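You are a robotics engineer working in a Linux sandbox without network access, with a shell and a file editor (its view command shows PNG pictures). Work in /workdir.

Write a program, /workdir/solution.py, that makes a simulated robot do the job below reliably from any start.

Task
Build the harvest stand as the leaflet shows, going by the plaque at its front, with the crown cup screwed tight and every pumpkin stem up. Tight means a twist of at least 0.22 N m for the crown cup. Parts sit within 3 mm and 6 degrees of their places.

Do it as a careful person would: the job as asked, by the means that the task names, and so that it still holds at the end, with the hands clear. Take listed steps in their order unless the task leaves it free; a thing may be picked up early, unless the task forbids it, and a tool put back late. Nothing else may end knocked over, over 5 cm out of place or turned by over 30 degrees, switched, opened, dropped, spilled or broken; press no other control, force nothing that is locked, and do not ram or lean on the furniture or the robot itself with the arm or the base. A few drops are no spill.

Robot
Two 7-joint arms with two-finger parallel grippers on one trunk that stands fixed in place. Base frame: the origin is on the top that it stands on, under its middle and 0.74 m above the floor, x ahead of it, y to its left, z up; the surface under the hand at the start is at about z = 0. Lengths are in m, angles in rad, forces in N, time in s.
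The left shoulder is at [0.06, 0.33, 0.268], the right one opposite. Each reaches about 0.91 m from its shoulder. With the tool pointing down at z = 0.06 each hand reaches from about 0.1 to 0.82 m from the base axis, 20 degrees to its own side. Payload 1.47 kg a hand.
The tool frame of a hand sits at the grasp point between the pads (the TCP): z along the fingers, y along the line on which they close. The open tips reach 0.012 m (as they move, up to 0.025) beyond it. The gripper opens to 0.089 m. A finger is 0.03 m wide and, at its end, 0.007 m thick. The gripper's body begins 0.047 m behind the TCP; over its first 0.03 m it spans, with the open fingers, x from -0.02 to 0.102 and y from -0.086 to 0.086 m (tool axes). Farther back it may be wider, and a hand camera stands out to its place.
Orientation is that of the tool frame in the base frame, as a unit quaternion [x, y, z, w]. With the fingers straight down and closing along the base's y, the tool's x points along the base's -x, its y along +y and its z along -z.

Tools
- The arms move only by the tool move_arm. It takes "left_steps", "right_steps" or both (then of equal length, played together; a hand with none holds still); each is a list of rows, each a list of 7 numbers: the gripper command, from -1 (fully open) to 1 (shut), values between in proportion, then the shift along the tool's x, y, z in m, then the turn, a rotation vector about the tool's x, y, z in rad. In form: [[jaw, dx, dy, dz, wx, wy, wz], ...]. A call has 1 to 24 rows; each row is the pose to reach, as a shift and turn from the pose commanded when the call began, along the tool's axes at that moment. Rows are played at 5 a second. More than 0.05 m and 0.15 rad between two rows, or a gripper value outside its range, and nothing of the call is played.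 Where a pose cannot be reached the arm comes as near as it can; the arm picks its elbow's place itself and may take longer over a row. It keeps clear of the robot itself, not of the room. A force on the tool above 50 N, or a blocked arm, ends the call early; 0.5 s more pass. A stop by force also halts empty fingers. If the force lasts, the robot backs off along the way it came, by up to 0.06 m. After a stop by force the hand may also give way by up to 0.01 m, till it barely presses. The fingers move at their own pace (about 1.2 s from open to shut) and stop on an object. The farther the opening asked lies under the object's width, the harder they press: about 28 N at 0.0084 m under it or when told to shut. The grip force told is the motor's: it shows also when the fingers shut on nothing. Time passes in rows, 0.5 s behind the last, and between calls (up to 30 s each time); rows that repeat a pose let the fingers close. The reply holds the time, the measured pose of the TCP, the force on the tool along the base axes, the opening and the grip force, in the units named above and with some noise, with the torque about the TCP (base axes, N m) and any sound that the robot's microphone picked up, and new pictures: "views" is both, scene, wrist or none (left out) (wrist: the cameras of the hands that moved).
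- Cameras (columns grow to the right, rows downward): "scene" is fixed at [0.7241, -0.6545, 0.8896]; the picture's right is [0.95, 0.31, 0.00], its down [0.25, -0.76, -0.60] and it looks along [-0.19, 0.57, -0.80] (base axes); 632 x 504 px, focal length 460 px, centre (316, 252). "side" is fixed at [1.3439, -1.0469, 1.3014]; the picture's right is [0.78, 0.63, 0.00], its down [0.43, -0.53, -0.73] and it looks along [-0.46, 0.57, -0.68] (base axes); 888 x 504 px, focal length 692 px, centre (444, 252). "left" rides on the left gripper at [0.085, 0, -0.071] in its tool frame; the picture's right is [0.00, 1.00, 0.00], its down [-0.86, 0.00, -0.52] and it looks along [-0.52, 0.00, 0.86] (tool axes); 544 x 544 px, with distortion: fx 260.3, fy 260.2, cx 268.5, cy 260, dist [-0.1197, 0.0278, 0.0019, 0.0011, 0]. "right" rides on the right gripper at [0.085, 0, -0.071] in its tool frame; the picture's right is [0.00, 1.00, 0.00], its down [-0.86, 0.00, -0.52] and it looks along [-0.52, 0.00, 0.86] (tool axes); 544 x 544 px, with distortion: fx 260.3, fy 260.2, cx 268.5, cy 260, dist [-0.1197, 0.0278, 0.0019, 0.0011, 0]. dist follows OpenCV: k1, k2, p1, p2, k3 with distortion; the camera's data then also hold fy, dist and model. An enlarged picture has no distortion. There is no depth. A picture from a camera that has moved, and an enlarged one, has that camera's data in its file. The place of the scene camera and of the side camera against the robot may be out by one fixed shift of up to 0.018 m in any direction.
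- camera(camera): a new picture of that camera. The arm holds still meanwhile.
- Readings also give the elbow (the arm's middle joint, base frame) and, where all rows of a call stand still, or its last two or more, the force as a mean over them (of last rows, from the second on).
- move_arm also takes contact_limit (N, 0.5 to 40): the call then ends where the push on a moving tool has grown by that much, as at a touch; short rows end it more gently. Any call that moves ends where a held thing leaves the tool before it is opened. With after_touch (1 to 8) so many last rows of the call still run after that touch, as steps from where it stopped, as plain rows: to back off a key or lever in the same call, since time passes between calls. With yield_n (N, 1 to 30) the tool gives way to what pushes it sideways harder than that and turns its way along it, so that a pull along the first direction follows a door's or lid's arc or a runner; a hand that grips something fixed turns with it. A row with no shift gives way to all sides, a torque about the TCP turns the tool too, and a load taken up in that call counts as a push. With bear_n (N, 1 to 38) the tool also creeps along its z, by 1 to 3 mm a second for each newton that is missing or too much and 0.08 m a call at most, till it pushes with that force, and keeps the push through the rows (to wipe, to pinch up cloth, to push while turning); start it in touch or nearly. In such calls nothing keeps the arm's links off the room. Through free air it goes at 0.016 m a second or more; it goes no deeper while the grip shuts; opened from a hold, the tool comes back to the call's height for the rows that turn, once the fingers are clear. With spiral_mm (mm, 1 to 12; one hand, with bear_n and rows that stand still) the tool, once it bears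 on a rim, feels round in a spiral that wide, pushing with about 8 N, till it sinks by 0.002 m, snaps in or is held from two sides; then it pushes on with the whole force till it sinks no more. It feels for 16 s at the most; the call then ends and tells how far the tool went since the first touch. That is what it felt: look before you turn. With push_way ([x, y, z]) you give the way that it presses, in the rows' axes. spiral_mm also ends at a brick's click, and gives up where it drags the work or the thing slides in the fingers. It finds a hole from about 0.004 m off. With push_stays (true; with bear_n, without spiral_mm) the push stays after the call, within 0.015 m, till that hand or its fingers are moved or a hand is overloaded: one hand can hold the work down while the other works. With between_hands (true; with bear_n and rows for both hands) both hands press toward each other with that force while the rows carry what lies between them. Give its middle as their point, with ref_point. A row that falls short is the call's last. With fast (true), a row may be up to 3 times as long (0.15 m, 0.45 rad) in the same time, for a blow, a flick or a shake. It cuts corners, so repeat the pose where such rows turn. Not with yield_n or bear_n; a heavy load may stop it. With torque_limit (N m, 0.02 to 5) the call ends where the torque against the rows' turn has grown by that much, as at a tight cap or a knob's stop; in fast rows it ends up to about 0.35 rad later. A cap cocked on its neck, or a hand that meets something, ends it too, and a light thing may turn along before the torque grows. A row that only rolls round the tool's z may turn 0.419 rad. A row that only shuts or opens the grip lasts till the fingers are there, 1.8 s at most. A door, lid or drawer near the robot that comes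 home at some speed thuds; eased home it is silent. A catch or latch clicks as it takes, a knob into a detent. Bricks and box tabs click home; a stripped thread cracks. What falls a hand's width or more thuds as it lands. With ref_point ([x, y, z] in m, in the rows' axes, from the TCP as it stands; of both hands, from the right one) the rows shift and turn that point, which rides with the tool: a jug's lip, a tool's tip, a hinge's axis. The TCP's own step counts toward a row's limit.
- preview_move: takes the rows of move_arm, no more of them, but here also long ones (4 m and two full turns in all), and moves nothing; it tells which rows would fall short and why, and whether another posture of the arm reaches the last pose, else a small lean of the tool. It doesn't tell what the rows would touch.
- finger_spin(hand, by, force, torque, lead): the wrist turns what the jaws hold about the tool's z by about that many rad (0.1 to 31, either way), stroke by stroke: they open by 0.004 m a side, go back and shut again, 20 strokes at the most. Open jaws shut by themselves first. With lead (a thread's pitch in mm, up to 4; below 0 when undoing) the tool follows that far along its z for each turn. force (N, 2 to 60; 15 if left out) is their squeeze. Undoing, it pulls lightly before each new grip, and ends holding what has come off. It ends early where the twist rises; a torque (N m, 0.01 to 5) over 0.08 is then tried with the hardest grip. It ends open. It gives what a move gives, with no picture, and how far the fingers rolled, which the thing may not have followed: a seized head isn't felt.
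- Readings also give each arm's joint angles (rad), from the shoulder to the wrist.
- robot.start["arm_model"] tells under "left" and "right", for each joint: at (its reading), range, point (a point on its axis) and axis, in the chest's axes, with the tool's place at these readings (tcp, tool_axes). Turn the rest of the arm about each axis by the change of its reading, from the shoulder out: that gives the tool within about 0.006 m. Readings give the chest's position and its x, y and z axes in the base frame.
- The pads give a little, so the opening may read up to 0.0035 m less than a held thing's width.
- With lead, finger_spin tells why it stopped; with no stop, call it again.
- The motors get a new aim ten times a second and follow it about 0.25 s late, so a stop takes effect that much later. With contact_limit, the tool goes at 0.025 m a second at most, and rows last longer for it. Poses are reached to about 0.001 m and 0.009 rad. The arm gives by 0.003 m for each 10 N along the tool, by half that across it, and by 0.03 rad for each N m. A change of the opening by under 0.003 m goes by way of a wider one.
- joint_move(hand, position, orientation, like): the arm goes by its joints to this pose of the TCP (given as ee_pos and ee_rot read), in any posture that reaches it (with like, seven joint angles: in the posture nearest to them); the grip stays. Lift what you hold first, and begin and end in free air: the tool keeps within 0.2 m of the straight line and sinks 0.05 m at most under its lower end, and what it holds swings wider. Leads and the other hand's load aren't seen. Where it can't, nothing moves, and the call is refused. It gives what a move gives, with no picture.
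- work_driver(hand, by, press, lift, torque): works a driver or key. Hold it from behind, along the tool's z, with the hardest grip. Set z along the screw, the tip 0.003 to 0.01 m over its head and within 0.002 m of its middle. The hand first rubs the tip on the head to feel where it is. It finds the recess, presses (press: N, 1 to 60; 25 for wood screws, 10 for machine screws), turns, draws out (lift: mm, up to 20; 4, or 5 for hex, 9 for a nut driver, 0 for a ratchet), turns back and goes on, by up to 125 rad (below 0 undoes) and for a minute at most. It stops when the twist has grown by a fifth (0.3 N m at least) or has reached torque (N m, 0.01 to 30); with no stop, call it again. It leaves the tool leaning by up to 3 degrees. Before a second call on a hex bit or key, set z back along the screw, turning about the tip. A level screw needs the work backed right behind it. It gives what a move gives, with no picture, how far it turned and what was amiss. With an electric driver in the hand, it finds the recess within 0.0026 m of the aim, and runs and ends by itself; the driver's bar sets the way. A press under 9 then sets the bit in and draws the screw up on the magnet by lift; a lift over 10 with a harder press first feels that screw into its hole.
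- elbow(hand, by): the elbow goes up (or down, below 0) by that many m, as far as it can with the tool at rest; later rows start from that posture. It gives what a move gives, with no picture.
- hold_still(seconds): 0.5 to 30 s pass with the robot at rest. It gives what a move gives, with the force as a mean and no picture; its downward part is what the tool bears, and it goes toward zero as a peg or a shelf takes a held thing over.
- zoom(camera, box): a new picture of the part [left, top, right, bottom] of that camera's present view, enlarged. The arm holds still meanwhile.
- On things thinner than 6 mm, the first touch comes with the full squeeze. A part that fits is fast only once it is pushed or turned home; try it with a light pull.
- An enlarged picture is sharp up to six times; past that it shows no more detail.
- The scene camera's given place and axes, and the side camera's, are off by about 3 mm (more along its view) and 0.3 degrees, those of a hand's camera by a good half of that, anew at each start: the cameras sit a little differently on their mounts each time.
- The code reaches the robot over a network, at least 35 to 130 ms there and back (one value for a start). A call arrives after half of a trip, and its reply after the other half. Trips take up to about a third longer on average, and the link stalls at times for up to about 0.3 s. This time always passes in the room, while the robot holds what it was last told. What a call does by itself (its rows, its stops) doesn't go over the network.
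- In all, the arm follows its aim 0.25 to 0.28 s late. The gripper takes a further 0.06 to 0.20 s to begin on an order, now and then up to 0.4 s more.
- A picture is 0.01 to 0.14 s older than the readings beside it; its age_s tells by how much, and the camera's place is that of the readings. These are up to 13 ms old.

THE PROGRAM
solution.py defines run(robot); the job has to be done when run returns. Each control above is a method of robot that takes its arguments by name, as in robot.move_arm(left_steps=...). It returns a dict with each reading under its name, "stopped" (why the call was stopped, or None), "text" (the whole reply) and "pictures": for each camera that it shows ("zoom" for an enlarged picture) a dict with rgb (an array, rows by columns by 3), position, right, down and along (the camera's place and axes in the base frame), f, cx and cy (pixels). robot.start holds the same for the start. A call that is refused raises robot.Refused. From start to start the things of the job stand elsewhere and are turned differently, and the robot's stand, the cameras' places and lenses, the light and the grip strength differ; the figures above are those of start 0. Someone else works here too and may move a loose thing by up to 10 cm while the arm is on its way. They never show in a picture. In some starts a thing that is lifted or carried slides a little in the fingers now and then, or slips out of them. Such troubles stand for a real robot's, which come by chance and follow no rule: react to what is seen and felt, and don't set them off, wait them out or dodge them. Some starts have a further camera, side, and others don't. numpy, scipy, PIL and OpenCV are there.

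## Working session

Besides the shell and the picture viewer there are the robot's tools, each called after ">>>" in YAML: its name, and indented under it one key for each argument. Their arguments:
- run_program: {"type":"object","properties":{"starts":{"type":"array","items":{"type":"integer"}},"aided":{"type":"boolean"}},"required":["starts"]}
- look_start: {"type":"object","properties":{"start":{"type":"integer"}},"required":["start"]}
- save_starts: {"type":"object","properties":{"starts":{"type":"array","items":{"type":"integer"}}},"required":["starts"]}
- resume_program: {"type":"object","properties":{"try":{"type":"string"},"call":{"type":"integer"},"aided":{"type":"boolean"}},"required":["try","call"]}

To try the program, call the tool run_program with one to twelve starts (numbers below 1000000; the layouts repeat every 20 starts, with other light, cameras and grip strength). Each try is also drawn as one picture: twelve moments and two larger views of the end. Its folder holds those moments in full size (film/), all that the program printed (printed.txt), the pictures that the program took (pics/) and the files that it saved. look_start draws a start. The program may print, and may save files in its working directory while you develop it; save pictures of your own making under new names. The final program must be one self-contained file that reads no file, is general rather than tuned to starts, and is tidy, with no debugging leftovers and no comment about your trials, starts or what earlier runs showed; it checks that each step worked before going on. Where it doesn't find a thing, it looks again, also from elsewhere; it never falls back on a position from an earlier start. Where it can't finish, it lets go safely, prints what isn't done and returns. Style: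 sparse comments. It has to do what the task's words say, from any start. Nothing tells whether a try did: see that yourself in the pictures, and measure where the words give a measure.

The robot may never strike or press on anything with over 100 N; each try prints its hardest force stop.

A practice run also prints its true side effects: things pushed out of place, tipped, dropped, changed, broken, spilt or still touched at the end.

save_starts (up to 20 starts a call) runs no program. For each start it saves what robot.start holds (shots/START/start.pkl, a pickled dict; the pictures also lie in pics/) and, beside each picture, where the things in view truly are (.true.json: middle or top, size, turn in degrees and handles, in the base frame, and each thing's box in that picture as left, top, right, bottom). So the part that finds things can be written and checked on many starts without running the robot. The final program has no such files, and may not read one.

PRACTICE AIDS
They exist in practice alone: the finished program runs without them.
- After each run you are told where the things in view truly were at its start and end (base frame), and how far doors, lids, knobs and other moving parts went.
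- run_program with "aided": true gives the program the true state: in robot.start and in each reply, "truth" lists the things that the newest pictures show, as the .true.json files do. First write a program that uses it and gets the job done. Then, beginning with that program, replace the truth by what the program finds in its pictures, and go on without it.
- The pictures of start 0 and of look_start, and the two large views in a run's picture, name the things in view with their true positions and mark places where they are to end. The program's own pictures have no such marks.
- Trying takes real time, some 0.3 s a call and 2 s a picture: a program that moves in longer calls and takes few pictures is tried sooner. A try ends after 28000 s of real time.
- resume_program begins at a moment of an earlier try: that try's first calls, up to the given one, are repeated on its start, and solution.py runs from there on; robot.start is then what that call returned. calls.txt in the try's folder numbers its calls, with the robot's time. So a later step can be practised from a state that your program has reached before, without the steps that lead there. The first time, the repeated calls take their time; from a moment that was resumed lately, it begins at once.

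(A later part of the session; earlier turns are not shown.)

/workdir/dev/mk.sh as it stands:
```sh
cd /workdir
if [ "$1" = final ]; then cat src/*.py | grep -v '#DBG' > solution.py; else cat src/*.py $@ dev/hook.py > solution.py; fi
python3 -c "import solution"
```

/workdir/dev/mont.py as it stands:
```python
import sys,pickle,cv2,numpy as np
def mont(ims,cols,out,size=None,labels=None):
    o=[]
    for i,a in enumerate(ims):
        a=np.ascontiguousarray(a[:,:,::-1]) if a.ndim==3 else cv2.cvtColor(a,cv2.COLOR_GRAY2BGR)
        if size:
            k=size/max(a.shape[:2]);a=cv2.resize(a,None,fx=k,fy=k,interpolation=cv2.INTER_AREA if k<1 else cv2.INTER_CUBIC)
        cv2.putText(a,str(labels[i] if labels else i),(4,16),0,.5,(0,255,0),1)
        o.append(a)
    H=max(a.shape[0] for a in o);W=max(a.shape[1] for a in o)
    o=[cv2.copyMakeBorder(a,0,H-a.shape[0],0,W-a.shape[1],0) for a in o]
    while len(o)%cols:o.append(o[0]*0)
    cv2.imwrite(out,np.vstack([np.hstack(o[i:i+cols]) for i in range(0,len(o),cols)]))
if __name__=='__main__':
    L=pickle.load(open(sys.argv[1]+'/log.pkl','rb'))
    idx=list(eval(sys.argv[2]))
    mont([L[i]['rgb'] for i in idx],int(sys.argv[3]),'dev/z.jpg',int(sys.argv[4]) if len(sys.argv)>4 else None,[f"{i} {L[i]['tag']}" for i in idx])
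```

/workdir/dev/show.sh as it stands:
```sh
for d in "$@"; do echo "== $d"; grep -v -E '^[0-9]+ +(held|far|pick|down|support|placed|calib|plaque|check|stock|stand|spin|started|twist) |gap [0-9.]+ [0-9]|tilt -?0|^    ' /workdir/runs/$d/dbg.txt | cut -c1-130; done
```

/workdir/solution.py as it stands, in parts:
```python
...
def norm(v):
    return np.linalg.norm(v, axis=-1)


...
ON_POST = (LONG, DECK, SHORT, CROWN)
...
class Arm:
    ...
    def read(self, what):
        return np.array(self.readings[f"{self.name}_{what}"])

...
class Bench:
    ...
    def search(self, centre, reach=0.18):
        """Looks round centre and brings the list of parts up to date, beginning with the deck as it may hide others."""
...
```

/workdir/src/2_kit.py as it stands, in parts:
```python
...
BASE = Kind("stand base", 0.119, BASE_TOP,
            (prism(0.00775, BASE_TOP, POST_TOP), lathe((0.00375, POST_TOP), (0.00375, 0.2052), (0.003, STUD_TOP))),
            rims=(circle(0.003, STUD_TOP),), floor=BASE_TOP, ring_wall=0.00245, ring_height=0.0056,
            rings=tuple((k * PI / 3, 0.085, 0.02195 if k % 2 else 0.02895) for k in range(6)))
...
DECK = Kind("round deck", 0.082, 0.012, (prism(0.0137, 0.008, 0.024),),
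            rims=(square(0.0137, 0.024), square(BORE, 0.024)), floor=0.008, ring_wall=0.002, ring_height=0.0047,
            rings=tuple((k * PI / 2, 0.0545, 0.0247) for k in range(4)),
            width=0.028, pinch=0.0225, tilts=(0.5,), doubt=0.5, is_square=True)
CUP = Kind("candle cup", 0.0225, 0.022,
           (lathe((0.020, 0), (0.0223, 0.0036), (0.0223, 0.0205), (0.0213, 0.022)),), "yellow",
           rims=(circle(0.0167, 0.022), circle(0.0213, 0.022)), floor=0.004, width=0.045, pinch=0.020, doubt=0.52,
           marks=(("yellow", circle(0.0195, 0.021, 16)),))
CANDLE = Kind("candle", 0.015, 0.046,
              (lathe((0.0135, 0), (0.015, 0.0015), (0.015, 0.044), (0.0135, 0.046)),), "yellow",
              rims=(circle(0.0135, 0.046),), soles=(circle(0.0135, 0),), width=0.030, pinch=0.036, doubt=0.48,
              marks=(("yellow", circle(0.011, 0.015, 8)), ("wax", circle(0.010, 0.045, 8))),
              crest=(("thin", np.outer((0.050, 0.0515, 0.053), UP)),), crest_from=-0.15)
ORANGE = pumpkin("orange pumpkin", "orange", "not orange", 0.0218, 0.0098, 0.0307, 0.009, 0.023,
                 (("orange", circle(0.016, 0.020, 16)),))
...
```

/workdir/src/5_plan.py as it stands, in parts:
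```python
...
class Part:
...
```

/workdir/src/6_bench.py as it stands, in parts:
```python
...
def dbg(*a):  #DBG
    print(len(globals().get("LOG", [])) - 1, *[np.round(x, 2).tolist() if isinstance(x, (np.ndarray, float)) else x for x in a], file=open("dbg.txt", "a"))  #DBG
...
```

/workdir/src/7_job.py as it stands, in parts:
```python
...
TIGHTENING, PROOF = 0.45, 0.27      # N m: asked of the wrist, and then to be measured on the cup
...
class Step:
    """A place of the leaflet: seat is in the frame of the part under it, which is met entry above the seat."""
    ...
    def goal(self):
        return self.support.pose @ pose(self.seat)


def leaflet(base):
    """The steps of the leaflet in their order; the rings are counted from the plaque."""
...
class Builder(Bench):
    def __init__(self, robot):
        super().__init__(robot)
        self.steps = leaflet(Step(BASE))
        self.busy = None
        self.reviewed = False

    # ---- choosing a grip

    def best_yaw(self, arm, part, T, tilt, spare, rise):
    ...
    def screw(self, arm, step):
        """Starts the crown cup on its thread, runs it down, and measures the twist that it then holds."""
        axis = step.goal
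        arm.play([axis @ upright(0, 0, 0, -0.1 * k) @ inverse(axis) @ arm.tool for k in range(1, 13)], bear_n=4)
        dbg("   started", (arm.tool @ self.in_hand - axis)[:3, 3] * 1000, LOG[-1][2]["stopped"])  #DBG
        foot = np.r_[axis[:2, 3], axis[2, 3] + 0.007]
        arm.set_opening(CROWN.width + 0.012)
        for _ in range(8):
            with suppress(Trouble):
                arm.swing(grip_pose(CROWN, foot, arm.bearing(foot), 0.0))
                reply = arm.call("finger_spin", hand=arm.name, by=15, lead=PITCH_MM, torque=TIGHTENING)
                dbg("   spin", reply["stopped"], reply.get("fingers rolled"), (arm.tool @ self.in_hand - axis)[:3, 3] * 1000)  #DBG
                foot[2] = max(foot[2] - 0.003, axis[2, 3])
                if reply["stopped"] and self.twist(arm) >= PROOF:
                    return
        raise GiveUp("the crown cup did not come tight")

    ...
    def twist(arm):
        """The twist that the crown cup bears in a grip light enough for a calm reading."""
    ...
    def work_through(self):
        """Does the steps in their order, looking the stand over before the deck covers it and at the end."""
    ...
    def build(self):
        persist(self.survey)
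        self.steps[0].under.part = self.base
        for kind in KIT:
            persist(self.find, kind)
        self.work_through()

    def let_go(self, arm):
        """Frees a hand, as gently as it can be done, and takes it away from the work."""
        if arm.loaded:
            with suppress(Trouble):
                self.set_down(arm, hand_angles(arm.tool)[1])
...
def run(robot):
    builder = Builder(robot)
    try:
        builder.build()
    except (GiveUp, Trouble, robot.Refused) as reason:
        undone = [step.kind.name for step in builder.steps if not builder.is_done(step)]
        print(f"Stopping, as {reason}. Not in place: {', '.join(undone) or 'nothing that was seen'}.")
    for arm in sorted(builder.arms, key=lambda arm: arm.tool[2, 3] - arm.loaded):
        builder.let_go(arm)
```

```bash
cd /workdir && cat dev/load.py; ls runs/028_start47 runs/028_start47/pics | head -80
```

```text
import glob,pickle,json,sys,os,time
sys.path.insert(0,'/workdir/dev')
from mont import mont
for _f in sorted(glob.glob('/workdir/src/[0-9]*.py')): exec(compile(open(_f).read(),_f,'exec'))
def start(i): return pickle.load(open(f'/workdir/shots/{i}/start.pkl','rb'))
def truth(i):
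    d={}
    for f in glob.glob(f'/workdir/shots/{i%20}/pics/*.true.json'):
        for t in json.load(open(f))['things']: d[(t['name'],tuple(t['centre']))]=t
    return list(d.values())
def runlog(d): return pickle.load(open(d+'/log.pkl','rb'))
def draw(im,view,kind,T,col=(0,0,255),k=1,r=4):
    p,n,b=outline(view,kind,T)
    for u in view.project(apply(T,p)): cv2.circle(im,tuple(np.round(((u+.5)*k-.5)*8).astype(int)),r,col,-1,cv2.LINE_AA,3)
    return im
def replies(d):
    L=runlog(d);files=sorted(glob.glob(d+'/pics/*.png'),key=lambda f:int(os.path.basename(f).split('_')[0]))
    nums=sorted({int(os.path.basename(f).split('_')[0]) for f in files});k=0
    for n,a,r in L:
        if isinstance(r,dict) and r['pictures']:
            for c,p in r['pictures'].items(): p['file']=f'{d}/pics/{nums[k]:03d}_{c}.png' if k<len(nums) else None
            k+=1
    return L
def fill(r):
    r=dict(r);r['pictures']={c:dict(p,rgb=np.ascontiguousarray(cv2.imread(p['file'])[:,:,::-1])) for c,p in r['pictures'].items()};return r
class Run:
    def __init__(s,d):
        d=glob.glob(f'/workdir/runs/{d}')[0];s.L=replies(d);s.state=pickle.load(open(d+'/state.pkl','rb'));st=fill(s.L[0][2]);s.rd=dict(st)
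        s.arms={h:Arm(type('R',(),{'start':st}),s.rd,h) for h in('left','right')}
        for h,a in s.arms.items():a.mount,a.cast=s.state['arms'][h]
    def view(s,i):
        for n,a,r in s.L[:i]:
            if isinstance(r,dict):s.rd.update(r)
        n,a,r=s.L[i];return View(list(fill(r)['pictures'].values())[0],s.arms.get(a['camera']))
    def pics(s,a,b): return [i for i in range(a,min(b+1,len(s.L))) if s.L[i][0] in('zoom','camera')]
    def show(s,idx,cols=4,size=400): mont([u8(s.view(i)) for i in idx],cols,'/workdir/dev/z.jpg',size,idx)
NAMES={'thumb pot':POT,'thyme plug':PLUG,'baby pumpkin':WHITE,'long spacer':LONG,'short spacer':SHORT,'round deck':DECK,'candle cup':CUP,'beeswax candle':CANDLE,'stand base':BASE}
def parts(i):
    o=[(NAMES[t['name']],upright(*t['centre'][:2],t['foot_top_z'][0],np.radians(t['yaw']-90))) for t in truth(i)]
    D=[T for k,T in o if k is DECK][0]
    for k,x,y in((CANDLE,.505,.35),(ORANGE,.6,.135),(ORANGE,.6,.209),(ORANGE,.6,.282),(CROWN,.593,.363)): o.append((k,D@upright(x-.407,y-.225,0)))
    return o
def sview(s,c): return Arm(type('R',(),{'start':s}),s,c).lens if c in('left','right') else View(s['pictures'][c])
def unkeep(d):
    v=View.__new__(View);v.__dict__.update(d);v.rgb=v.rgb.astype(np.float32);return v
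KINDS={k.name:k for k in [BASE,*KIT]}
def u8(v): return np.ascontiguousarray(v.rgb.astype(np.uint8))
np.set_printoptions(precision=2,suppress=True,linewidth=200)
def records(pat,**w):
    for d in sorted(glob.glob('/workdir/runs/'+pat)):
        if not os.path.exists(d+'/rec.pkl'):continue
        R=Run(os.path.basename(d))
        for e in pickle.load(open(d+'/rec.pkl','rb')):
            if all(e[k] in (v if isinstance(v,tuple) else (v,)) for k,v in w.items()):
                e['view']=R.view(e['i']);e['view'].hiders=e['hiders'];e['run']=os.path.basename(d);e['R']=R
                c=[t for t in e['truth'] or [] if t['name'] in NAMES and NAMES[t['name']].name==e['kind']]
                e['true']=min(c,key=lambda t:norm(np.array(t['centre'])-e['T'][:3,3])) if c else None
                yield e
def drops(pat='022_*'):
    for d in sorted(glob.glob('/workdir/runs/'+pat)):
        R=Run(os.path.basename(d))
        for e in pickle.load(open(d+'/drops.pkl','rb')):
            i=e['idx'][0];j=max(k for k in range(i) if R.L[k][0]=='zoom' and k<i-1)
            tool=R.view(j).tool[:3,3];tr=R.L[j][2].get('truth') or []
            same=lambda L:[t for t in L if t['name'] in NAMES and NAMES[t['name']].name==e['kind']]
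            after={tuple(t['centre']):t for k in e['idx'] for t in same(R.L[k][2].get('truth') or [])}
            old={tuple(t['centre']) for k in range(j+1) if isinstance(R.L[k][2],dict) for t in same(R.L[k][2].get('truth') or [])}
            new=[t for c,t in after.items() if all(norm(np.array(c)-o)>.0015 for o in old)]
            e['true']=min(new,key=lambda t:norm((t['centre']-e['c'])[:2])) if new else None
            e['R']=R;e['run']=os.path.basename(d);yield e
def nearest_yaw(kind, T, former): return yaw_of(former) + wrap(yaw_of(T) - yaw_of(former), 2 * PI / 3 if kind is BASE else PI / 2)
runs/028_start47:
calls.txt
dbg.txt
film
film.png
log.pkl
pics
printed.txt
solution.py
state.pkl

runs/028_start47/pics:
000_left.json
000_left.png
000_right.json
000_right.png
000_scene.json
000_scene.png
000_side.json
000_side.png
011_left.json
011_left.png
013_zoom.json
013_zoom.png
014_zoom.json
014_zoom.png
017_zoom.json
017_zoom.png
018_zoom.json
018_zoom.png
020_zoom.json
020_zoom.png
021_zoom.json
021_zoom.png
025_left.json
025_left.png
027_left.json
027_left.png
031_zoom.json
031_zoom.png
032_left.json
032_left.png
034_left.json
034_left.png
037_zoom.json
037_zoom.png
038_left.json
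038_left.png
040_left.json
040_left.png
048_right.json
048_right.png
050_zoom.json
050_zoom.png
051_zoom.json
051_zoom.png
054_zoom.json
054_zoom.png
055_zoom.json
055_zoom.png
057_zoom.json
057_zoom.png
058_zoom.json
058_zoom.png
062_right.json
062_right.png
064_right.json
064_right.png
068_zoom.json
068_zoom.png
069_right.json
069_right.png
071_right.json
071_right.png
074_zoom.json
074_zoom.png
075_right.json
075_right.png
077_right.json
077_right.png
```

View /workdir/runs/028_start47/film.png

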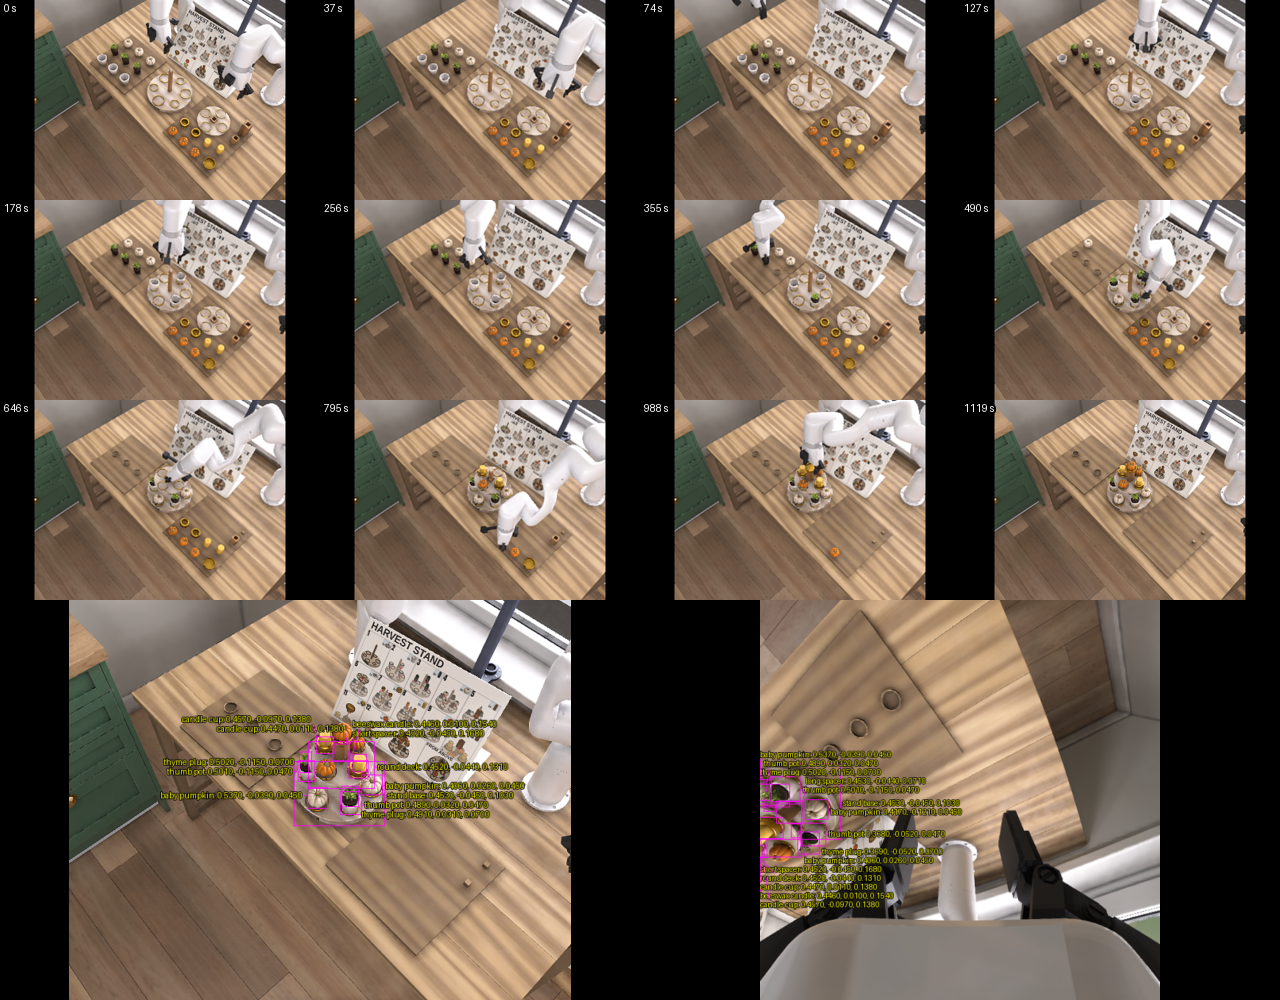

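```bash
cd /workdir && sed -n 115,250p src/3_view.py; ls runs/028_start47/film; grep -h twist runs/028*/dbg.txt | grep -v spin
```

```text
            rays = apply(to_tool, points) - eye + 1e-9
            enter, leave = 0.0, 1.0
            for (low, high), ray in zip((gripper_boxes(self.gap) - eye).T, np.moveaxis(rays, -1, 0)[..., None]):
                a, b = low / ray, high / ray
                enter, leave = np.maximum(enter, np.minimum(a, b)), np.minimum(leave, np.maximum(a, b))
            seen &= np.all(enter > leave, -1)
        x, y, radius, low, high = np.reshape([*self.hiders, *hiders], (-1, 5)).T
        px, py, pz = np.moveaxis(points, -1, 0)[..., None]
        dx, dy, dz = np.moveaxis(self.eye - points + 1e-9, -1, 0)[..., None]
        first, last = np.maximum((low - pz) / dz, 0), (high - pz) / dz
        nearest = np.clip(((x - px) * dx + (y - py) * dy) / (dx * dx + dy * dy), first, last)
        return seen & np.all((last < first) | (np.hypot(x - px - nearest * dx, y - py - nearest * dy) > radius), -1)


def finger_reach(gap):
    return np.sqrt(0.055 ** 2 - (min(gap, 0.089) / 2 - 0.009) ** 2) - 0.0295


@cache
def gripper_boxes(gap):
    """Fingers, knuckles and body as boxes (low and high corner) in the tool frame."""
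    half, tip = gap / 2, finger_reach(gap)
    finger = [([-0.016, half, tip - 0.05], [0.016, half + 0.008, tip]),
              ([-0.010, half, tip - 0.05], [0.010, half + 0.014, tip - 0.011]),
              ([-0.015, half, -0.047], [0.015, half + 0.022, tip - 0.04]),
              ([-0.008, half, -0.075], [0.008, 0.060 + 0.6 * half, tip - 0.056])]
    boxes = [np.sort(np.array(box) * [1, side, 1], 0) for box in finger for side in (1, -1)]
    return np.array(boxes + [([-0.023, -0.052, -0.07], [0.023, 0.052, -0.047])])


def ramp(x, zero, one):
    return np.clip((x - zero) / (one - zero), 0, 1)


def yellowness(rgb):
    return (rgb[..., 1] - rgb[..., 2]) / (rgb[..., 1] + 10)


def ground_grid(centre, reach, step, z):
    offsets = np.arange(-round(reach / step), round(reach / step) + 1) * step
    x, y = np.meshgrid(centre[0] + offsets, centre[1] + offsets)
    return np.stack([x, y, np.full_like(x, z)], -1)


def find_rings(view, kind, centre, reach, z, tilt=(0, 0, 0)):
    """How clearly the brass rings of a plate with that tilt show near centre, and its best pose."""
    step = 0.002 if reach > 0.2 or any(tilt) else 0.001
    margin = round(kind.radius / step)
    plane = pose([*centre[:2], z], tilt)
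    grid = ground_grid([0, 0], reach + margin * step, step, kind.floor + kind.ring_height / 2)
    flat = np.clip(yellowness(view.sample(view.project(apply(plane, grid)))), -0.1, 0.6)
    seen = view.shows(apply(plane, grid))
    size = len(grid) - 2 * margin

    def shifted(image, offset):
        move = np.float32([[1, 0, -offset[0] / step], [0, 1, -offset[1] / step]])
        return cv2.warpAffine(image, move, image.shape[::-1], borderMode=cv2.BORDER_REPLICATE)

    ridges = {radius: 0 for _, _, radius in kind.rings}
    for way in circle(1, 0, 24):
        ridge = flat - np.maximum(shifted(flat, 0.006 * way), shifted(flat, -0.006 * way))
        ridge = np.clip(ridge, -0.15, 0.15) * seen
        for radius in ridges:
            ridges[radius] += shifted(ridge, radius * way) / (24 * 0.15 * len(kind.rings))
    best = (-1.0, None)
    for yaw in np.arange(0, PI / 2 if kind.is_square else 2 * PI / 3, 0.02):
        total = 0
        for bearing, distance, radius in kind.rings:
            col, row = margin + np.round(distance / step * heading(yaw + bearing)[:2]).astype(int)
            total = total + ridges[radius][row:row + size, col:col + size]
        row, col = np.unravel_index(total.argmax(), total.shape)
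        if total[row, col] > best[0]:
            best = (float(total[row, col]), plane @ upright(*grid[row + margin, col + margin, :2], 0, yaw))
    return best


def resample(loop, spacing):
    """Evenly spaced points and tangents along a closed polygon."""
    sides = np.roll(loop, -1, 0) - loop
    ends = np.cumsum(norm(sides))
    at = np.arange(spacing / 2, ends[-1], spacing)
    k = np.searchsorted(ends, at)
    tangents = unit(sides[k])
    return loop[k] + sides[k] - (ends[k] - at)[:, None] * tangents, tangents


def outline(view, kind, T, spacing=0.0015):
    """Visible edges of a part: points in its own frame, outward picture normals, and which are brass rings."""
    eye = apply(inverse(T), view.eye)
    curves, hulls = [], []
    for solid in kind.solids:
        pixels = view.project(apply(T, solid)).astype(np.float32)
        order = cv2.convexHull(pixels, returnPoints=False)[:, 0]
        hulls.append(pixels[order])
        curves.append(resample(solid[order], spacing))
    for k, (points, tangents) in enumerate(curves):
        pixels = view.project(apply(T, points))
        keep = np.ones(len(points), bool)
        for hull in hulls[:k] + hulls[k + 1:]:
            keep &= np.array([cv2.pointPolygonTest(hull, tuple(p), False) < 0 for p in pixels], bool)
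        curves[k] = (points[keep], tangents[keep])
    curves += [resample(rim, spacing) for rim in kind.rims if eye[2] > rim[0, 2]]
    curves += [resample(sole, spacing) for sole in kind.soles if eye[2] < 0]
    if kind.is_square and T[2, 2] < 0.9:
        curves += [resample(np.array([corner, corner + kind.height * UP]), 2 * spacing)
                   for corner in kind.solids[0][:4] if np.all(eye[:2] / corner[:2] > 1)]
    if kind.is_square and eye[2] > kind.height:
        points, tangents = resample(square(BORE, 0), spacing / 2)
        through = np.abs(points + (eye - points) * kind.rims[0][0, 2] / eye[2])[:, :2].max(1) < BORE - 0.001
        curves.append((points[through], tangents[through]))
    plain = sum(len(points) for points, _ in curves)
    for bearing, distance, radius in kind.rings:
        for side in (1, -1):
            ways = circle(1, 0)
            points = distance * heading(bearing) + (radius + side * kind.ring_wall / 2) * ways
            wall_hidden = side * np.sum((eye - points) * ways, 1) < 0
            points[:, 2] = kind.floor + kind.ring_height * wall_hidden
            curves.append((points, side * np.cross(ways, UP)))
    points, tangents = (np.vstack(c) for c in zip(*curves))
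    along = unit(view.project(apply(T, points + 1e-4 * tangents)) - view.project(apply(T, points)))
    x, y, z = apply(T, 0.065 * UP)
    leaves = [(x, y, 0.017, z - 0.015, z + 0.015)] * (kind is PLUG)
    seen = view.shows(apply(T, points), leaves)
    return points[seen], (along[:, ::-1] * [1, -1])[seen], (np.arange(len(points)) >= plain)[seen]


def nearest_edges(view, pixels, normals, brass, reach):
    """Distance along each normal to the likeliest edge, and a weight for it."""
    steps = np.arange(-np.ceil(reach) - 2, np.ceil(reach) + 2.1, 0.5)
    colours = view.sample(pixels[:, None] + steps[:, None] * normals[:, None])
    slope = gaussian_filter1d(colours @ OPPONENT, 2, axis=1, order=1)
    strength = norm(slope) / (colours.mean((1, 2))[:, None] + 30)
    strength[brass] = -gaussian_filter1d(yellowness(colours[brass]), 2, axis=1, order=1)
    before, peak, after = strength[:, :-2], strength[:, 1:-1], strength[:, 2:]
    merit = np.sqrt(np.maximum(peak, 0)) * np.exp(-0.5 * (steps[1:-1] / reach) ** 2)
    merit *= (peak > before) & (peak >= after)
00_0s.png
01_37s.png
02_74s.png
03_127s.png
04_178s.png
05_256s.png
06_355s.png
07_490s.png
08_646s.png
09_795s.png
10_988s.png
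11_1119s.png
647    twist [0.0, 0.0, 0.26, 0.39, 0.3] 14.3
613    twist [0.0, 0.0, 0.22, 0.17, 0.13, 0.09, 0.15, 0.22, 0.19, 0.16, 0.27, 0.25] 8.9
619    twist [0.0, 0.0, 0.3, 0.33] 10.1
674    twist [0.0, 0.0, 0.29, 0.36] 11.3
537    twist [0.0, 0.0, 0.46, 0.45] 14.5
563    twist [0.0, 0.0, 0.37, 0.43] 11.7
563    twist [0.0, 0.0, 0.52, 0.34] 14.6
562    twist [0.0, 0.0, 0.19, 0.29, 0.29] 12.1
598    twist [0.0, 0.0, 0.42, 0.44] 14.2
663    twist [0.0, 0.0, 0.48, 0.4] 17.3
574    twist [0.0, 0.0, 0.48, 0.49] 16.8
```

```bash
cd /workdir && cp -r src dev/src_v3 && python3 - <<'E'
p='src/7_job.py';s=open(p).read()
def sub(a,b):
    global s
    assert s.count(a)==1,(a,s.count(a));s=s.replace(a,b)
sub("""        self.reviewed = False

    # ---- choosing""","""        self.reviewed = False
        self.tightness = 0.0

    # ---- choosing""")
sub("""                if reply["stopped"] and self.twist(arm) >= PROOF:
                    return
""","""                self.tightness = self.twist(arm) if reply["stopped"] else 0.0
                if self.tightness >= PROOF:
                    return
""")
sub("""        self.work_through()

""","""        self.work_through()
        worst = max(norm((step.part.pose - step.goal)[:3, 3]) for step in self.steps if step.kind not in ON_POST)
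        print(f"The stand is built: the crown cup bore {self.tightness:.2f} N m, "
              f"and the loose parts sit within {1000 * worst:.1f} mm of their places.")

""")
sub("""    except (GiveUp, Trouble, robot.Refused) as reason:
""","""    except Exception as reason:
""")
open(p,'w').write(s)
E
sh dev/mk.sh final; wc -l solution.py; grep -n -i -E 'dbg|LOG\b|NOTES|pickle|open\(|truth|trial|start [0-9]' solution.py; awk 'length>120' solution.py; python3 -m pyflakes solution.py 2>&1 | head; grep -n '#' solution.py | grep -v -- '# ----'; grep -n -B3 -A1 '^class Bench' solution.py; grep -h 'check' runs/028*/dbg.txt | python3 -c "
import sys,re,collections,math
d=collections.defaultdict(list)
for l in sys.stdin:
    m=re.search(r'check (.*) \[(.*), (.*)\] (.*)',l);d[m[1]].append(math.hypot(float(m[2]),float(m[3])))
for k,v in d.items():print(k,len(v),round(max(v),2),sum(x>2.7 for x in v))"
```

```text
1784 solution.py
281:        logs = np.log(cv2.GaussianBlur(self.rgb, (0, 0), 0.8) + 8)
904:        """Notes a pose that is better avoided from now on."""
1065:        """Notes a new pose for a part and for all that it carries."""
1181:        arm.mount, arm.cast = mount, -np.diff(np.log(colour + 8))
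1313:        """Takes a close look, and notes the part if it is there."""
1689:        """Also notes missing parts that have landed in their seats."""
python3.13: No module named pyflakes
118:    solids: tuple          # convex pieces, as vertices
119:    skin: str = "grey"     # the colour that it has from all sides
120:    rims: tuple = ()       # closed edges that show from above
121:    soles: tuple = ()      # and from below
122:    rings: tuple = ()      # brass rings: bearing, distance, mean radius
125:    marks: tuple = ()      # colours and points that have them when it stands, the main colour first
126:    crest: tuple = ()      # such marks that tell its top from its bottom
127:    crest_from: float = 0.2  # least cosine between its axis and a view that shows the crest
128:    ribs: tuple = ()       # meridians along which creases may run
129:    floor: float = 0.0     # height at which other parts stand on or in it
130:    width: float = 0.0     # between the pads
131:    pinch: float = 0.0     # height at which the pads hold it
132:    tilts: tuple = LEANS   # leans of the hand that suit it
133:    grain: float = 0.001   # how far its true outline may stray from this shape
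134:    doubt: float = 0.38    # the rating that other things may get when they are taken for it
1368:TIGHTENING, PROOF = 0.45, 0.27      # N m: asked of the wrist, and then to be measured on the cup
1550:        if not on_post:  # corrections are made just off the seat, or they would drag the deck round
1040-POST_END = lathe((0.03, 0.16), (0.03, 0.215))
1041-
1042-
1043:class Bench:
1044-    """What stands where, and how to get about and look at it."""
thumb pot 108 4.53 4
thyme plug 96 3.42 5
white pumpkin 104 5.03 4
long spacer 32 1.01 0
round deck 22 1.36 0
candle cup 40 1.56 0
candle 40 1.67 0
orange pumpkin 64 2.7 0
short spacer 20 0.87 0
crown cup 20 2.87 1
```

```bash
cd /workdir && cat dev/off.py; for s in 40 41 43; do echo == $s; tail -42 runs/028_start$s/dbg.txt | grep -E 'stand|stock|check (orange|crown|candle)' | cut -c1-120; done; grep -h 'check white' runs/028*/dbg.txt | awk '{gsub(/[\[\],]/,"");if($5*$5+$6*$6>4)print}'; cat runs/028_start41/printed.txt | cut -c1-300 | head
```

```text
from load import *
import collections
res=collections.defaultdict(list)
for f in sorted(glob.glob('/workdir/runs/'+sys.argv[1]+'/state.pkl')):
    P=pickle.load(open(f,'rb'))['parts'];B=Part(BASE,P[0][1]);steps=leaflet(Step(BASE,part=B))
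    for s in steps:
        s.part=Part(s.kind,s.goal);d=min([norm((T-s.goal)[:3,3][:2]) for n,T in P if n==s.kind.name and abs(T[2,3]-s.goal[2,3])<.005],default=1)
        if d<.01:res[s.kind.name].append(d*1000)
for k,v in res.items():print(k,len(v),np.percentile(v,[50,90,100]))
== 40
670    check orange pumpkin [0.75, -2.01] 0.0
692    check orange pumpkin [0.34, -0.84] 0.0
698    stand [-3.0, 0.0, 0.0] -4.01 0.3
698    stand [0.0, -0.4, 0.0] 0.57 0.27
698    stock candle [471.55, -98.0, 131.0] [-0.53, 0.87] 3 0.92
698    stock candle [474.74, 9.71, 131.0] [1.37, -0.56] 2 0.88
698    stock orange pumpkin [527.2, -47.87, 127.0] [-0.44, 0.17] 3 0.87
698    stock orange pumpkin [419.52, -42.06, 127.0] [0.84, 0.15] 2 0.81
698    check candle cup [-0.81, 0.71] -0.0
698    check candle cup [1.55, 0.17] 0.0
698    check candle [0.46, -0.34] -0.0
698    check candle [-0.41, 1.38] -0.0
698    check orange pumpkin [0.01, -0.43] -0.0
698    check orange pumpkin [1.23, 0.71] -0.0
698    check crown cup [-2.87, -0.01] -0.0
698    check orange pumpkin [0.29, -0.86] 0.0
== 41
678    check crown cup [-2.46, 0.24] -0.0
707    check orange pumpkin [-0.46, 0.06] -0.0
713    stand [-3.0, 0.0, 0.0] -4.01 0.27
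713    stand [0.8, 0.8, 0.0] 0.57 0.26
713    stock candle [491.74, -73.33, 131.0] [-0.43, 0.54] 2 0.78
713    stock candle [418.6, 4.22, 131.0] [0.98, -0.41] 2 0.86
713    stock orange pumpkin [494.15, 0.88, 127.0] [-0.76, -0.46] 3 0.8
713    stock orange pumpkin [416.49, -70.35, 127.0] [1.24, 0.65] 2 0.85
713    check candle cup [-0.56, -1.0] 0.0
713    check candle cup [0.24, 0.22] 0.0
713    check candle [0.36, -0.73] 0.0
713    check candle [-0.63, 1.15] -0.0
713    check orange pumpkin [-1.64, -1.41] 0.0
713    check orange pumpkin [1.35, 0.69] -0.0
713    check crown cup [-1.75, 0.85] 0.0
713    check orange pumpkin [-0.45, 0.09] -0.0
== 43
567    check crown cup [0.89, 1.03] -0.0
587    check orange pumpkin [0.52, -0.49] -0.0
598    stand [3.0, 0.0, 0.0] -4.01 0.26
598    stand [-2.0, 1.2, 0.0] 0.57 0.26
598    stock candle [447.96, -81.56, 131.0] [0.35, 1.34] 3 0.79
598    stock candle [459.99, 24.49, 131.0] [1.06, -1.29] 2 0.8
598    stock orange pumpkin [507.71, -34.06, 127.0] [-0.39, 0.6] 2 0.77
598    stock orange pumpkin [401.8, -23.41, 127.0] [1.35, -0.66] 3 0.83
598    check candle cup [-0.27, -0.13] -0.0
598    check candle cup [-0.03, -0.56] -0.0
598    check candle [0.96, -1.36] -0.0
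598    check candle [0.32, 1.39] -0.0
598    check orange pumpkin [0.04, -0.03] 0.0
598    check orange pumpkin [2.5, -1.01] 0.0
598    check crown cup [1.29, 0.41] -0.0
598    check orange pumpkin [0.49, -0.52] -0.0
238    check white pumpkin -1.68 -1.33 0.0
283    check white pumpkin 3.84 -2.31 0.0
244    check white pumpkin 4.47 -2.31 0.0
305    check white pumpkin 2.44 0.84 -0.0
353    check white pumpkin -1.79 -3.18 0.0
362    check white pumpkin 1.91 1.7 0.0
633    check white pumpkin 1.91 1.7 0.0
322    check white pumpkin -4.11 0.24 0.0
real 1528 cpu 65
```

```bash
cd /workdir && for d in runs/028* runs/026*; do echo $d $(grep -E 'check (round|long|short)' $d/dbg.txt | tail -3 | cut -d' ' -f5- | tr '\n' ' '); done; cd dev; cat > off2.py <<'E'
from load import *
for f in sorted(glob.glob('/workdir/runs/'+sys.argv[1]+'/state.pkl')):
    P=pickle.load(open(f,'rb'))['parts'];B=Part(BASE,P[0][1]);steps=leaflet(Step(BASE,part=B));o=[]
    for s in steps:
        s.part=Part(s.kind,s.goal);d=min([norm((T-s.goal)[:3,3][:2]) for n,T in P if n==s.kind.name and abs(T[2,3]-s.goal[2,3])<.005],default=1)
        if s.kind in(DECK,CUP,CANDLE,ORANGE):o.append(round(d*1000,1))
    print(f.split('/')[-2],np.array(o))
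E
python3 off2.py '028*'
```

```text
runs/028_start31 check long spacer [-0.06, 0.79] -0.45 check round deck [0.5, -0.26] 0.03 check short spacer [0.36, -0.28] -0.21
runs/028_start40 check long spacer [-0.52, -0.26] 0.18 check round deck [0.0, 0.69] 0.81 check short spacer [-0.09, 0.28] -0.02
runs/028_start41 check long spacer [1.0, -0.12] 0.04 check round deck [-0.44, 0.28] -0.44 check short spacer [-0.58, -0.4] -0.05
runs/028_start42 check long spacer [0.71, 0.65] -0.24 check round deck [0.4, -0.01] -0.09 check short spacer [0.43, -0.46] 0.15
runs/028_start43 check long spacer [-0.14, -0.29] 0.94 check round deck [-0.65, -0.69] 0.02 check short spacer [-0.33, -0.04] -0.11
runs/028_start44 check long spacer [-0.27, 0.09] 0.33 check round deck [0.09, 0.5] 0.02 check short spacer [0.56, 0.67] 0.27
runs/028_start45 check long spacer [-0.1, 0.49] -0.09 check round deck [-0.06, -0.38] 0.62 check short spacer [0.48, 0.61] -0.45
runs/028_start46 check long spacer [0.97, -0.27] 0.11 check round deck [-0.61, 0.01] 0.18 check short spacer [0.82, 0.05] 0.05
runs/028_start47 check long spacer [0.4, -0.1] 0.68 check round deck [-0.47, 1.28] 0.86 check short spacer [-0.13, -0.2] 0.15
runs/028_start59 check long spacer [-0.3, -0.54] -0.38 check round deck [-0.42, -0.23] 1.25 check short spacer [0.26, 0.04] 0.04
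runs/026_start21 check long spacer [0.52, 0.41] -0.75 check round deck [-1.89, 0.89] 0.5 check short spacer [-0.33, 0.47] 0.17
runs/026_start28 check long spacer [-0.24, 0.51] -0.48 check round deck [-0.69, -0.17] 2.46 check short spacer [-0.25, 0.45] -0.18
runs/026_start29 check long spacer [0.79, -0.29] 0.27 check round deck [-0.95, -0.33] 0.18 check short spacer [-0.39, 0.26] -0.3
runs/026_start30 check long spacer [0.84, -0.27] 0.02 check round deck [0.17, 0.73] -0.45 check short spacer [0.93, 0.84] 0.04
runs/026_start31 check long spacer [-0.28, -0.21] 0.3 check long spacer [-0.28, -0.22] 0.3
runs/026_start37 check long spacer [0.46, 0.71] -0.18 check round deck [1.19, -0.23] -0.08 check short spacer [-0.28, 0.81] -0.12
028_start31 [0.6 1.3 0.8 1.9 0.7 1.  0.9 1.4]
028_start40 [0.7 2.1 2.5 1.6 2.9 1.  1.3 2.7]
028_start41 [0.5 0.8 0.6 1.2 1.8 2.3 1.4 2.4]
028_start42 [0.4 1.8 0.8 1.4 2.3 0.6 1.4 0.9]
028_start43 [0.9 1.2 1.4 2.2 0.4 0.9 2.5 1.8]
028_start44 [0.5 1.2 1.2 1.3 0.6 0.3 0.6 0.6]
028_start45 [0.4 0.9 1.  1.9 0.4 0.8 1.3 0.8]
028_start46 [0.6 0.9 0.9 0.6 0.9 1.9 0.9 1.6]
028_start47 [1.4 2.2 2.3 2.6 2.1 1.5 0.9 0.8]
028_start59 [0.5 2.8 1.6 1.8 1.1 1.3 1.6 0.9]
```

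```bash
cd /workdir && for d in runs/028* runs/026_start28 runs/026_start21; do echo "== $d"; sed -n '/^[0-9]* round deck/,/^[0-9]* short spacer/p' $d/dbg.txt | grep -E 'support|check|down' | sed -E 's/^[0-9]+ +//; s/\] -?0\.0$/]/; s/^support (\[[^]]*\] [^ ]*).*/S\1/; s/^down (\[[^]]*\]) (.*)/D\1/; s/check ([a-z]+ )?([a-z]+) /\2/' | tr -d ' ' | tr '\n' ' '; echo; done
```

```text
== runs/028_start31
S[1.01,0.75]0.06 D[-0.04,-0.29,0.44] deck[0.35,-0.62]0.03 pot[-0.02,-1.0] pot[0.12,0.74] pot[0.18,-0.1] plug[0.15,-1.61] plug[0.53,0.64] plug[0.27,1.8] pumpkin[-0.22,0.11] pumpkin[0.25,-0.71] pumpkin[0.27,1.81] spacer[-0.06,0.79]-0.45 deck[0.35,-0.62]0.03 S[0.5,0.38]-0.05 D[-0.92,-0.22,-0.7] cup[0.35,-1.17] S[-0.03,-0.27]0.06 D[-1.19,-0.33,0.1] cup[0.15,0.04] S[0.02,0.41]0.0 D[0.55,-0.24,-0.41] candle[0.5,-0.66] S[0.1,-0.0]0.0 D[0.92,0.02,-0.0] candle[-0.42,0.18] S[-0.07,0.34]0.04 D[-0.37,-0.58,-0.6] pumpkin[0.73,-0.29] S[-0.14,-0.01]-0.04 D[-1.07,-1.47,-0.22] pumpkin[-1.12,-0.05] 
== runs/028_start40
S[1.15,0.74]0.07 D[0.45,-0.42,69.59] deck[0.7,0.6]-0.47 S[-0.65,0.02]0.03 D[-0.1,0.09,2.5] cup[-0.23,0.5] S[0.41,-0.06]0.19 D[0.45,-1.03,-0.3] cup[0.84,-0.04] S[-0.61,0.17]0.0 D[0.53,0.98,-0.5] candle[-0.91,0.17] S[0.7,0.27]0.0 D[-1.59,0.37,-0.0] candle[0.1,0.52] S[-0.15,1.09]0.98 D[0.43,-0.25,0.1] pumpkin[0.48,-0.58] S[-0.19,-0.11]0.08 D[-0.81,-0.44,-0.09] pumpkin[0.35,0.58] 
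== runs/028_start41
S[0.4,0.26]-0.12 D[-0.1,-0.54,70.24] deck[0.09,0.56]-0.21 S[-0.21,-0.13]-0.3 D[1.14,0.88,-0.3] cup[-0.5,-0.2] S[-0.54,0.34]-0.32 D[0.29,-0.08,0.0] cup[-0.3,0.2] S[0.0,-0.83]0.0 D[0.02,-0.44,-0.2] candle[-0.6,-0.35] S[0.52,0.04]0.0 D[0.97,-0.58,-0.0] candle[-0.23,0.6] S[-0.51,-0.22]0.35 D[0.02,-0.59,-0.19] pumpkin[-0.81,-1.0] S[0.48,-0.1]0.04 D[0.14,-0.14,-0.1] pumpkin[0.11,0.04] 
== runs/028_start42
S[0.46,0.54]0.09 D[-0.33,-0.25,0.26] deck[0.67,0.08]-0.2 S[-0.34,-0.27]-0.05 D[-0.28,-0.3,0.1] cup[-0.42,-0.01] S[0.08,0.1]0.09 D[-0.68,0.28,-0.0] cup[0.64,-0.12] S[1.26,-1.19]-0.0 D[0.44,-0.22,-0.29] candle[0.23,-0.26] S[-0.14,0.26]0.0 D[-0.57,-0.18,-0.4] candle[0.4,0.48] S[-0.31,-0.03]0.11 D[-0.56,-0.39,0.01] pumpkin[0.67,0.42] S[0.45,0.25]-0.04 D[0.41,-0.58,0.0] pumpkin[0.26,1.22] 
== runs/028_start43
S[0.12,-0.16]0.04 D[-0.47,-0.24,0.08] deck[-0.09,-0.48]0.01 S[-0.27,-0.33]-0.07 D[-0.27,0.57,-0.4] cup[-0.16,-0.15] S[0.02,0.16]0.12 D[0.59,0.89,0.2] cup[0.05,-0.52] S[-0.11,-0.0]0.0 D[-0.07,0.67,-0.1] candle[-0.1,-0.08] S[-0.04,-0.03]0.0 D[0.16,-0.21,0.2] candle[-0.03,0.05] S[-0.36,0.18]0.0 D[0.14,-0.31,-0.1] pumpkin[0.48,-0.6] S[0.27,-0.21]-0.05 D[-0.5,-1.11,-0.1] pumpkin[1.17,-0.28] 
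== runs/028_start44
S[0.71,0.81]0.11 D[-0.0,0.63,0.29] deck[0.58,0.43]-0.17 S[-0.01,-0.19]0.0 D[-0.47,0.55,0.5] cup[-0.49,0.34] S[-0.2,0.32]0.16 D[-0.79,-0.23,0.0] cup[0.17,0.18] S[1.57,-0.94]0.0 D[-0.3,-0.31,-0.29] candle[-0.2,-0.6] S[0.77,-1.15]0.0 D[-0.28,0.13,-0.0] candle[-0.66,-0.28] S[-0.18,-0.51]-0.01 D[-0.43,0.14,0.1] pumpkin[-0.12,-0.26] S[0.06,0.43]0.03 D[0.75,0.37,0.7] pumpkin[-1.14,-0.62] 
== runs/028_start45
S[0.35,-0.47]0.05 D[-0.43,0.19,-0.1] deck[-0.26,-0.24]0.02 pot[-0.83,0.27] pot[0.24,-0.55] pot[-0.79,-1.03] plug[1.1,-1.03] plug[0.26,-0.76] plug[1.02,0.07] pumpkin[-0.76,-0.27] pumpkin[0.72,-0.52] pumpkin[0.64,-0.86] spacer[-0.1,0.49]-0.09 deck[-0.26,-0.24]0.02 S[0.09,-0.49]0.3 D[0.21,0.42,0.5] cup[-0.3,0.94] S[-0.12,0.19]0.13 D[-0.02,-0.53,-0.3] cup[-0.17,-0.9] S[0.27,-0.05]0.0 D[0.88,-1.02,-0.1] candle[-0.21,0.78] S[0.15,0.41]0.0 D[-0.02,-0.25,-0.4] candle[-0.47,0.16] S[0.16,0.33]0.15 D[-0.24,-0.43,0.69] pumpkin[-0.7,-0.4] S[-0.09,-0.04]0.02 D[0.76,-0.07,-0.3] pumpkin[-0.7,0.1] 
== runs/028_start46
S[1.12,0.01]0.05 D[-0.59,-0.55,0.31] deck[-0.36,-0.6]0.07 S[-0.09,-0.06]0.04 D[-0.55,0.74,-0.2] cup[-0.12,-0.35] S[-0.16,0.24]0.02 D[0.07,-0.22,0.4] cup[0.55,0.63] S[0.04,0.15]0.0 D[-0.35,-0.03,-0.29] candle[0.54,-0.25] S[0.01,0.3]-0.0 D[-0.19,-0.31,-0.2] candle[0.43,-0.13] S[-0.17,-0.01]-0.05 D[0.24,-0.38,0.11] pumpkin[-0.76,-0.21] S[0.15,0.29]0.11 D[0.35,-0.85,-0.09] pumpkin[0.1,0.66] 
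== runs/028_start47
S[-0.18,-0.05]0.13 D[0.07,0.1,0.28] deck[-0.19,-0.12]0.28 S[-0.19,0.57]-0.01 D[0.3,-1.11,-0.1] cup[-0.8,0.27] S[0.1,0.32]0.16 D[0.01,-0.46,0.4] cup[-0.28,-0.06] S[0.28,-0.29]-0.0 D[0.24,1.51,-0.19] candle[-1.67,-0.0] S[1.28,0.62]-0.0 D[-0.79,1.3,-0.01] candle[-0.52,0.38] S[-0.31,0.45]0.37 D[1.35,0.49,-0.3] pumpkin[-0.72,-0.93] S[0.24,0.37]0.06 D[-0.81,-1.25,0.29] pumpkin[-0.63,-0.6] 
== runs/028_start59
S[-0.09,0.45]0.14 D[0.85,0.05,70.7] deck[0.07,-0.55]0.26 S[-0.61,-0.06]-0.0 D[1.08,-0.51,-0.3] cup[-0.72,-0.44] S[0.29,0.12]0.05 D[-1.02,0.2,-0.0] cup[-0.55,-0.73] S[-0.38,-0.17]0.0 D[-0.24,0.18,-0.5] candle[0.21,-0.71] S[1.29,0.26]0.0 D[0.01,-0.07,0.01] candle[-0.4,-0.84] S[0.18,1.29]0.8 D[1.69,-0.82,-0.09] pumpkin[1.46,-0.6] S[-0.32,-0.41]0.14 D[-0.78,-0.77,0.2] pumpkin[-0.98,0.25] 
== runs/026_start28
S[1.23,0.17]0.04 D[0.31,-0.59,-0.39] deck[0.17,-0.76]-0.05 S[-0.19,0.36]0.01 D[1.05,0.08,0.21] cup[-0.69,0.78] S[0.76,0.78]0.92 D[-0.64,-0.92,-0.1] cup[0.61,0.29] S[-0.55,-1.24]0.0 D[0.67,0.84,-0.09] candle[-1.28,0.39] S[0.53,0.01]0.0 D[-0.88,-0.17,-0.39] candle[-0.31,0.41] S[-0.49,0.84]1.37 D[0.61,-0.5,-0.19] pumpkin[-0.46,0.59] S[-0.11,-0.27]0.2 D[-1.04,-1.02,-0.09] pumpkin[-1.36,0.99] 
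== runs/026_start21
S[1.22,-0.4]-0.09 D[-0.73,-0.39,-0.5] deck[-0.19,-0.04]0.33 S[-1.17,-0.02]-0.04 D[-0.46,0.49,0.1] cup[-0.61,1.13] S[-0.48,0.13]-0.14 D[1.46,-0.19,0.2] cup[-0.46,0.91] S[0.05,-0.59]-0.0 D[0.45,0.19,0.01] candle[0.1,0.71] S[0.45,-0.17]-0.0 D[0.74,0.61,-0.29] candle[0.41,0.86] S[-0.08,0.22]0.23 D[1.74,-0.18,-0.0] pumpkin[-0.33,0.72] S[-0.11,0.59]0.12 D[-0.98,-0.62,-0.19] pumpkin[0.05,-0.35] 
```

```bash
cd /workdir/dev && cat > off3.py <<'E'
from load import *
import re
for d in sorted(glob.glob('/workdir/runs/'+sys.argv[1])):
    L=open(d+'/dbg.txt').read().splitlines()
    cal=[np.array(eval(re.findall(r'\[[^]]*\]',l)[1]))[:2] for l in L if ' calib ' in l][-2:]
    P=pickle.load(open(d+'/state.pkl','rb'))['parts'];c=np.mean(cal,0)
    g=lambda n:[T[:2,3]*1000-c for k,T in P if k==n][0]
    last=[np.array(eval(re.findall(r'\[[^]]*\]',l)[0]))[:2] for l in L if ' stand ' in l and 'TROUBLE' not in l][-2:]
    s=sum(last)
    print(d[-7:],'calibdiff',cal[0]-cal[1],'endshift',s,'base',g('stand base')-s,'long',g('long spacer')-s,'deck',g('round deck')-s,'short',g('short spacer')-s,'crown',g('crown cup')-s)
E
python3 off3.py '028*'; python3 off3.py '026_start2*'
```

```text
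start31 calibdiff [0.26 0.01] endshift [0. 0.] base [-0.19  0.12] long [-0.25  0.91] deck [ 0.31 -0.14] short [ 0.17 -0.16] crown [ 0.2 -0.1]
start40 calibdiff [0.29 0.43] endshift [-3.  -0.4] base [0.28 0.02] long [-0.24 -0.24] deck [0.28 0.7 ] short [0.19 0.29] crown [-2.59  0.01]
start41 calibdiff [ 0.   -0.11] endshift [-2.2  0.8] base [ 0.19 -0.14] long [ 1.19 -0.26] deck [-0.26  0.15] short [-0.39 -0.54] crown [-1.57  0.71]
start42 calibdiff [ 0.32 -0.05] endshift [-0.4  0.8] base [-0.14  0.04] long [0.57 0.69] deck [0.26 0.02] short [ 0.29 -0.42] crown [-0.3   0.19]
start43 calibdiff [-0.11 -0.07] endshift [1.  1.2] base [-0.41 -0.13] long [-0.55 -0.41] deck [-1.06 -0.81] short [-0.74 -0.17] crown [0.88 0.28]
start44 calibdiff [-0.03  0.07] endshift [0. 0.] base [-0.28  0.36] long [-0.55  0.45] deck [-0.19  0.86] short [0.28 1.03] crown [-0.14  0.9 ]
start45 calibdiff [-0.25 -0.12] endshift [0. 0.] base [-0.27 -0.17] long [-0.37  0.32] deck [-0.33 -0.55] short [0.22 0.44] crown [0.15 0.08]
start46 calibdiff [ 0.19 -0.25] endshift [0.4 0.4] base [-0.42 -0.39] long [ 0.55 -0.66] deck [-1.03 -0.39] short [ 0.41 -0.34] crown [-0.33 -0.32]
start47 calibdiff [-0.34  0.05] endshift [ 0.4 -0.4] base [-0.38  0.28] long [0.02 0.18] deck [-0.85  1.55] short [-0.51  0.07] crown [0.4  0.42]
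start59 calibdiff [ 0.01 -0.02] endshift [0. 0.] base [-0.17  0.08] long [-0.47 -0.46] deck [-0.59 -0.15] short [0.09 0.12] crown [-0.04  0.22]
start21 calibdiff [-0.47  0.32] endshift [0.8 0. ] base [-0.3  -0.18] long [0.22 0.23] deck [-2.19  0.71] short [-0.63  0.29] crown [ 0.18 -0.14]
start28 calibdiff [-0.06 -0.29] endshift [0.  0.4] base [-0.    0.14] long [-0.24  0.65] deck [-0.7  -0.03] short [-0.26  0.59] crown [-0.26  0.51]
start29 calibdiff [-0.1  -0.23] endshift [0.4 0.8] base [-0.43 -0.68] long [ 0.36 -0.97] deck [-1.38 -1.01] short [-0.83 -0.43] crown [-0.28  0.13]
```

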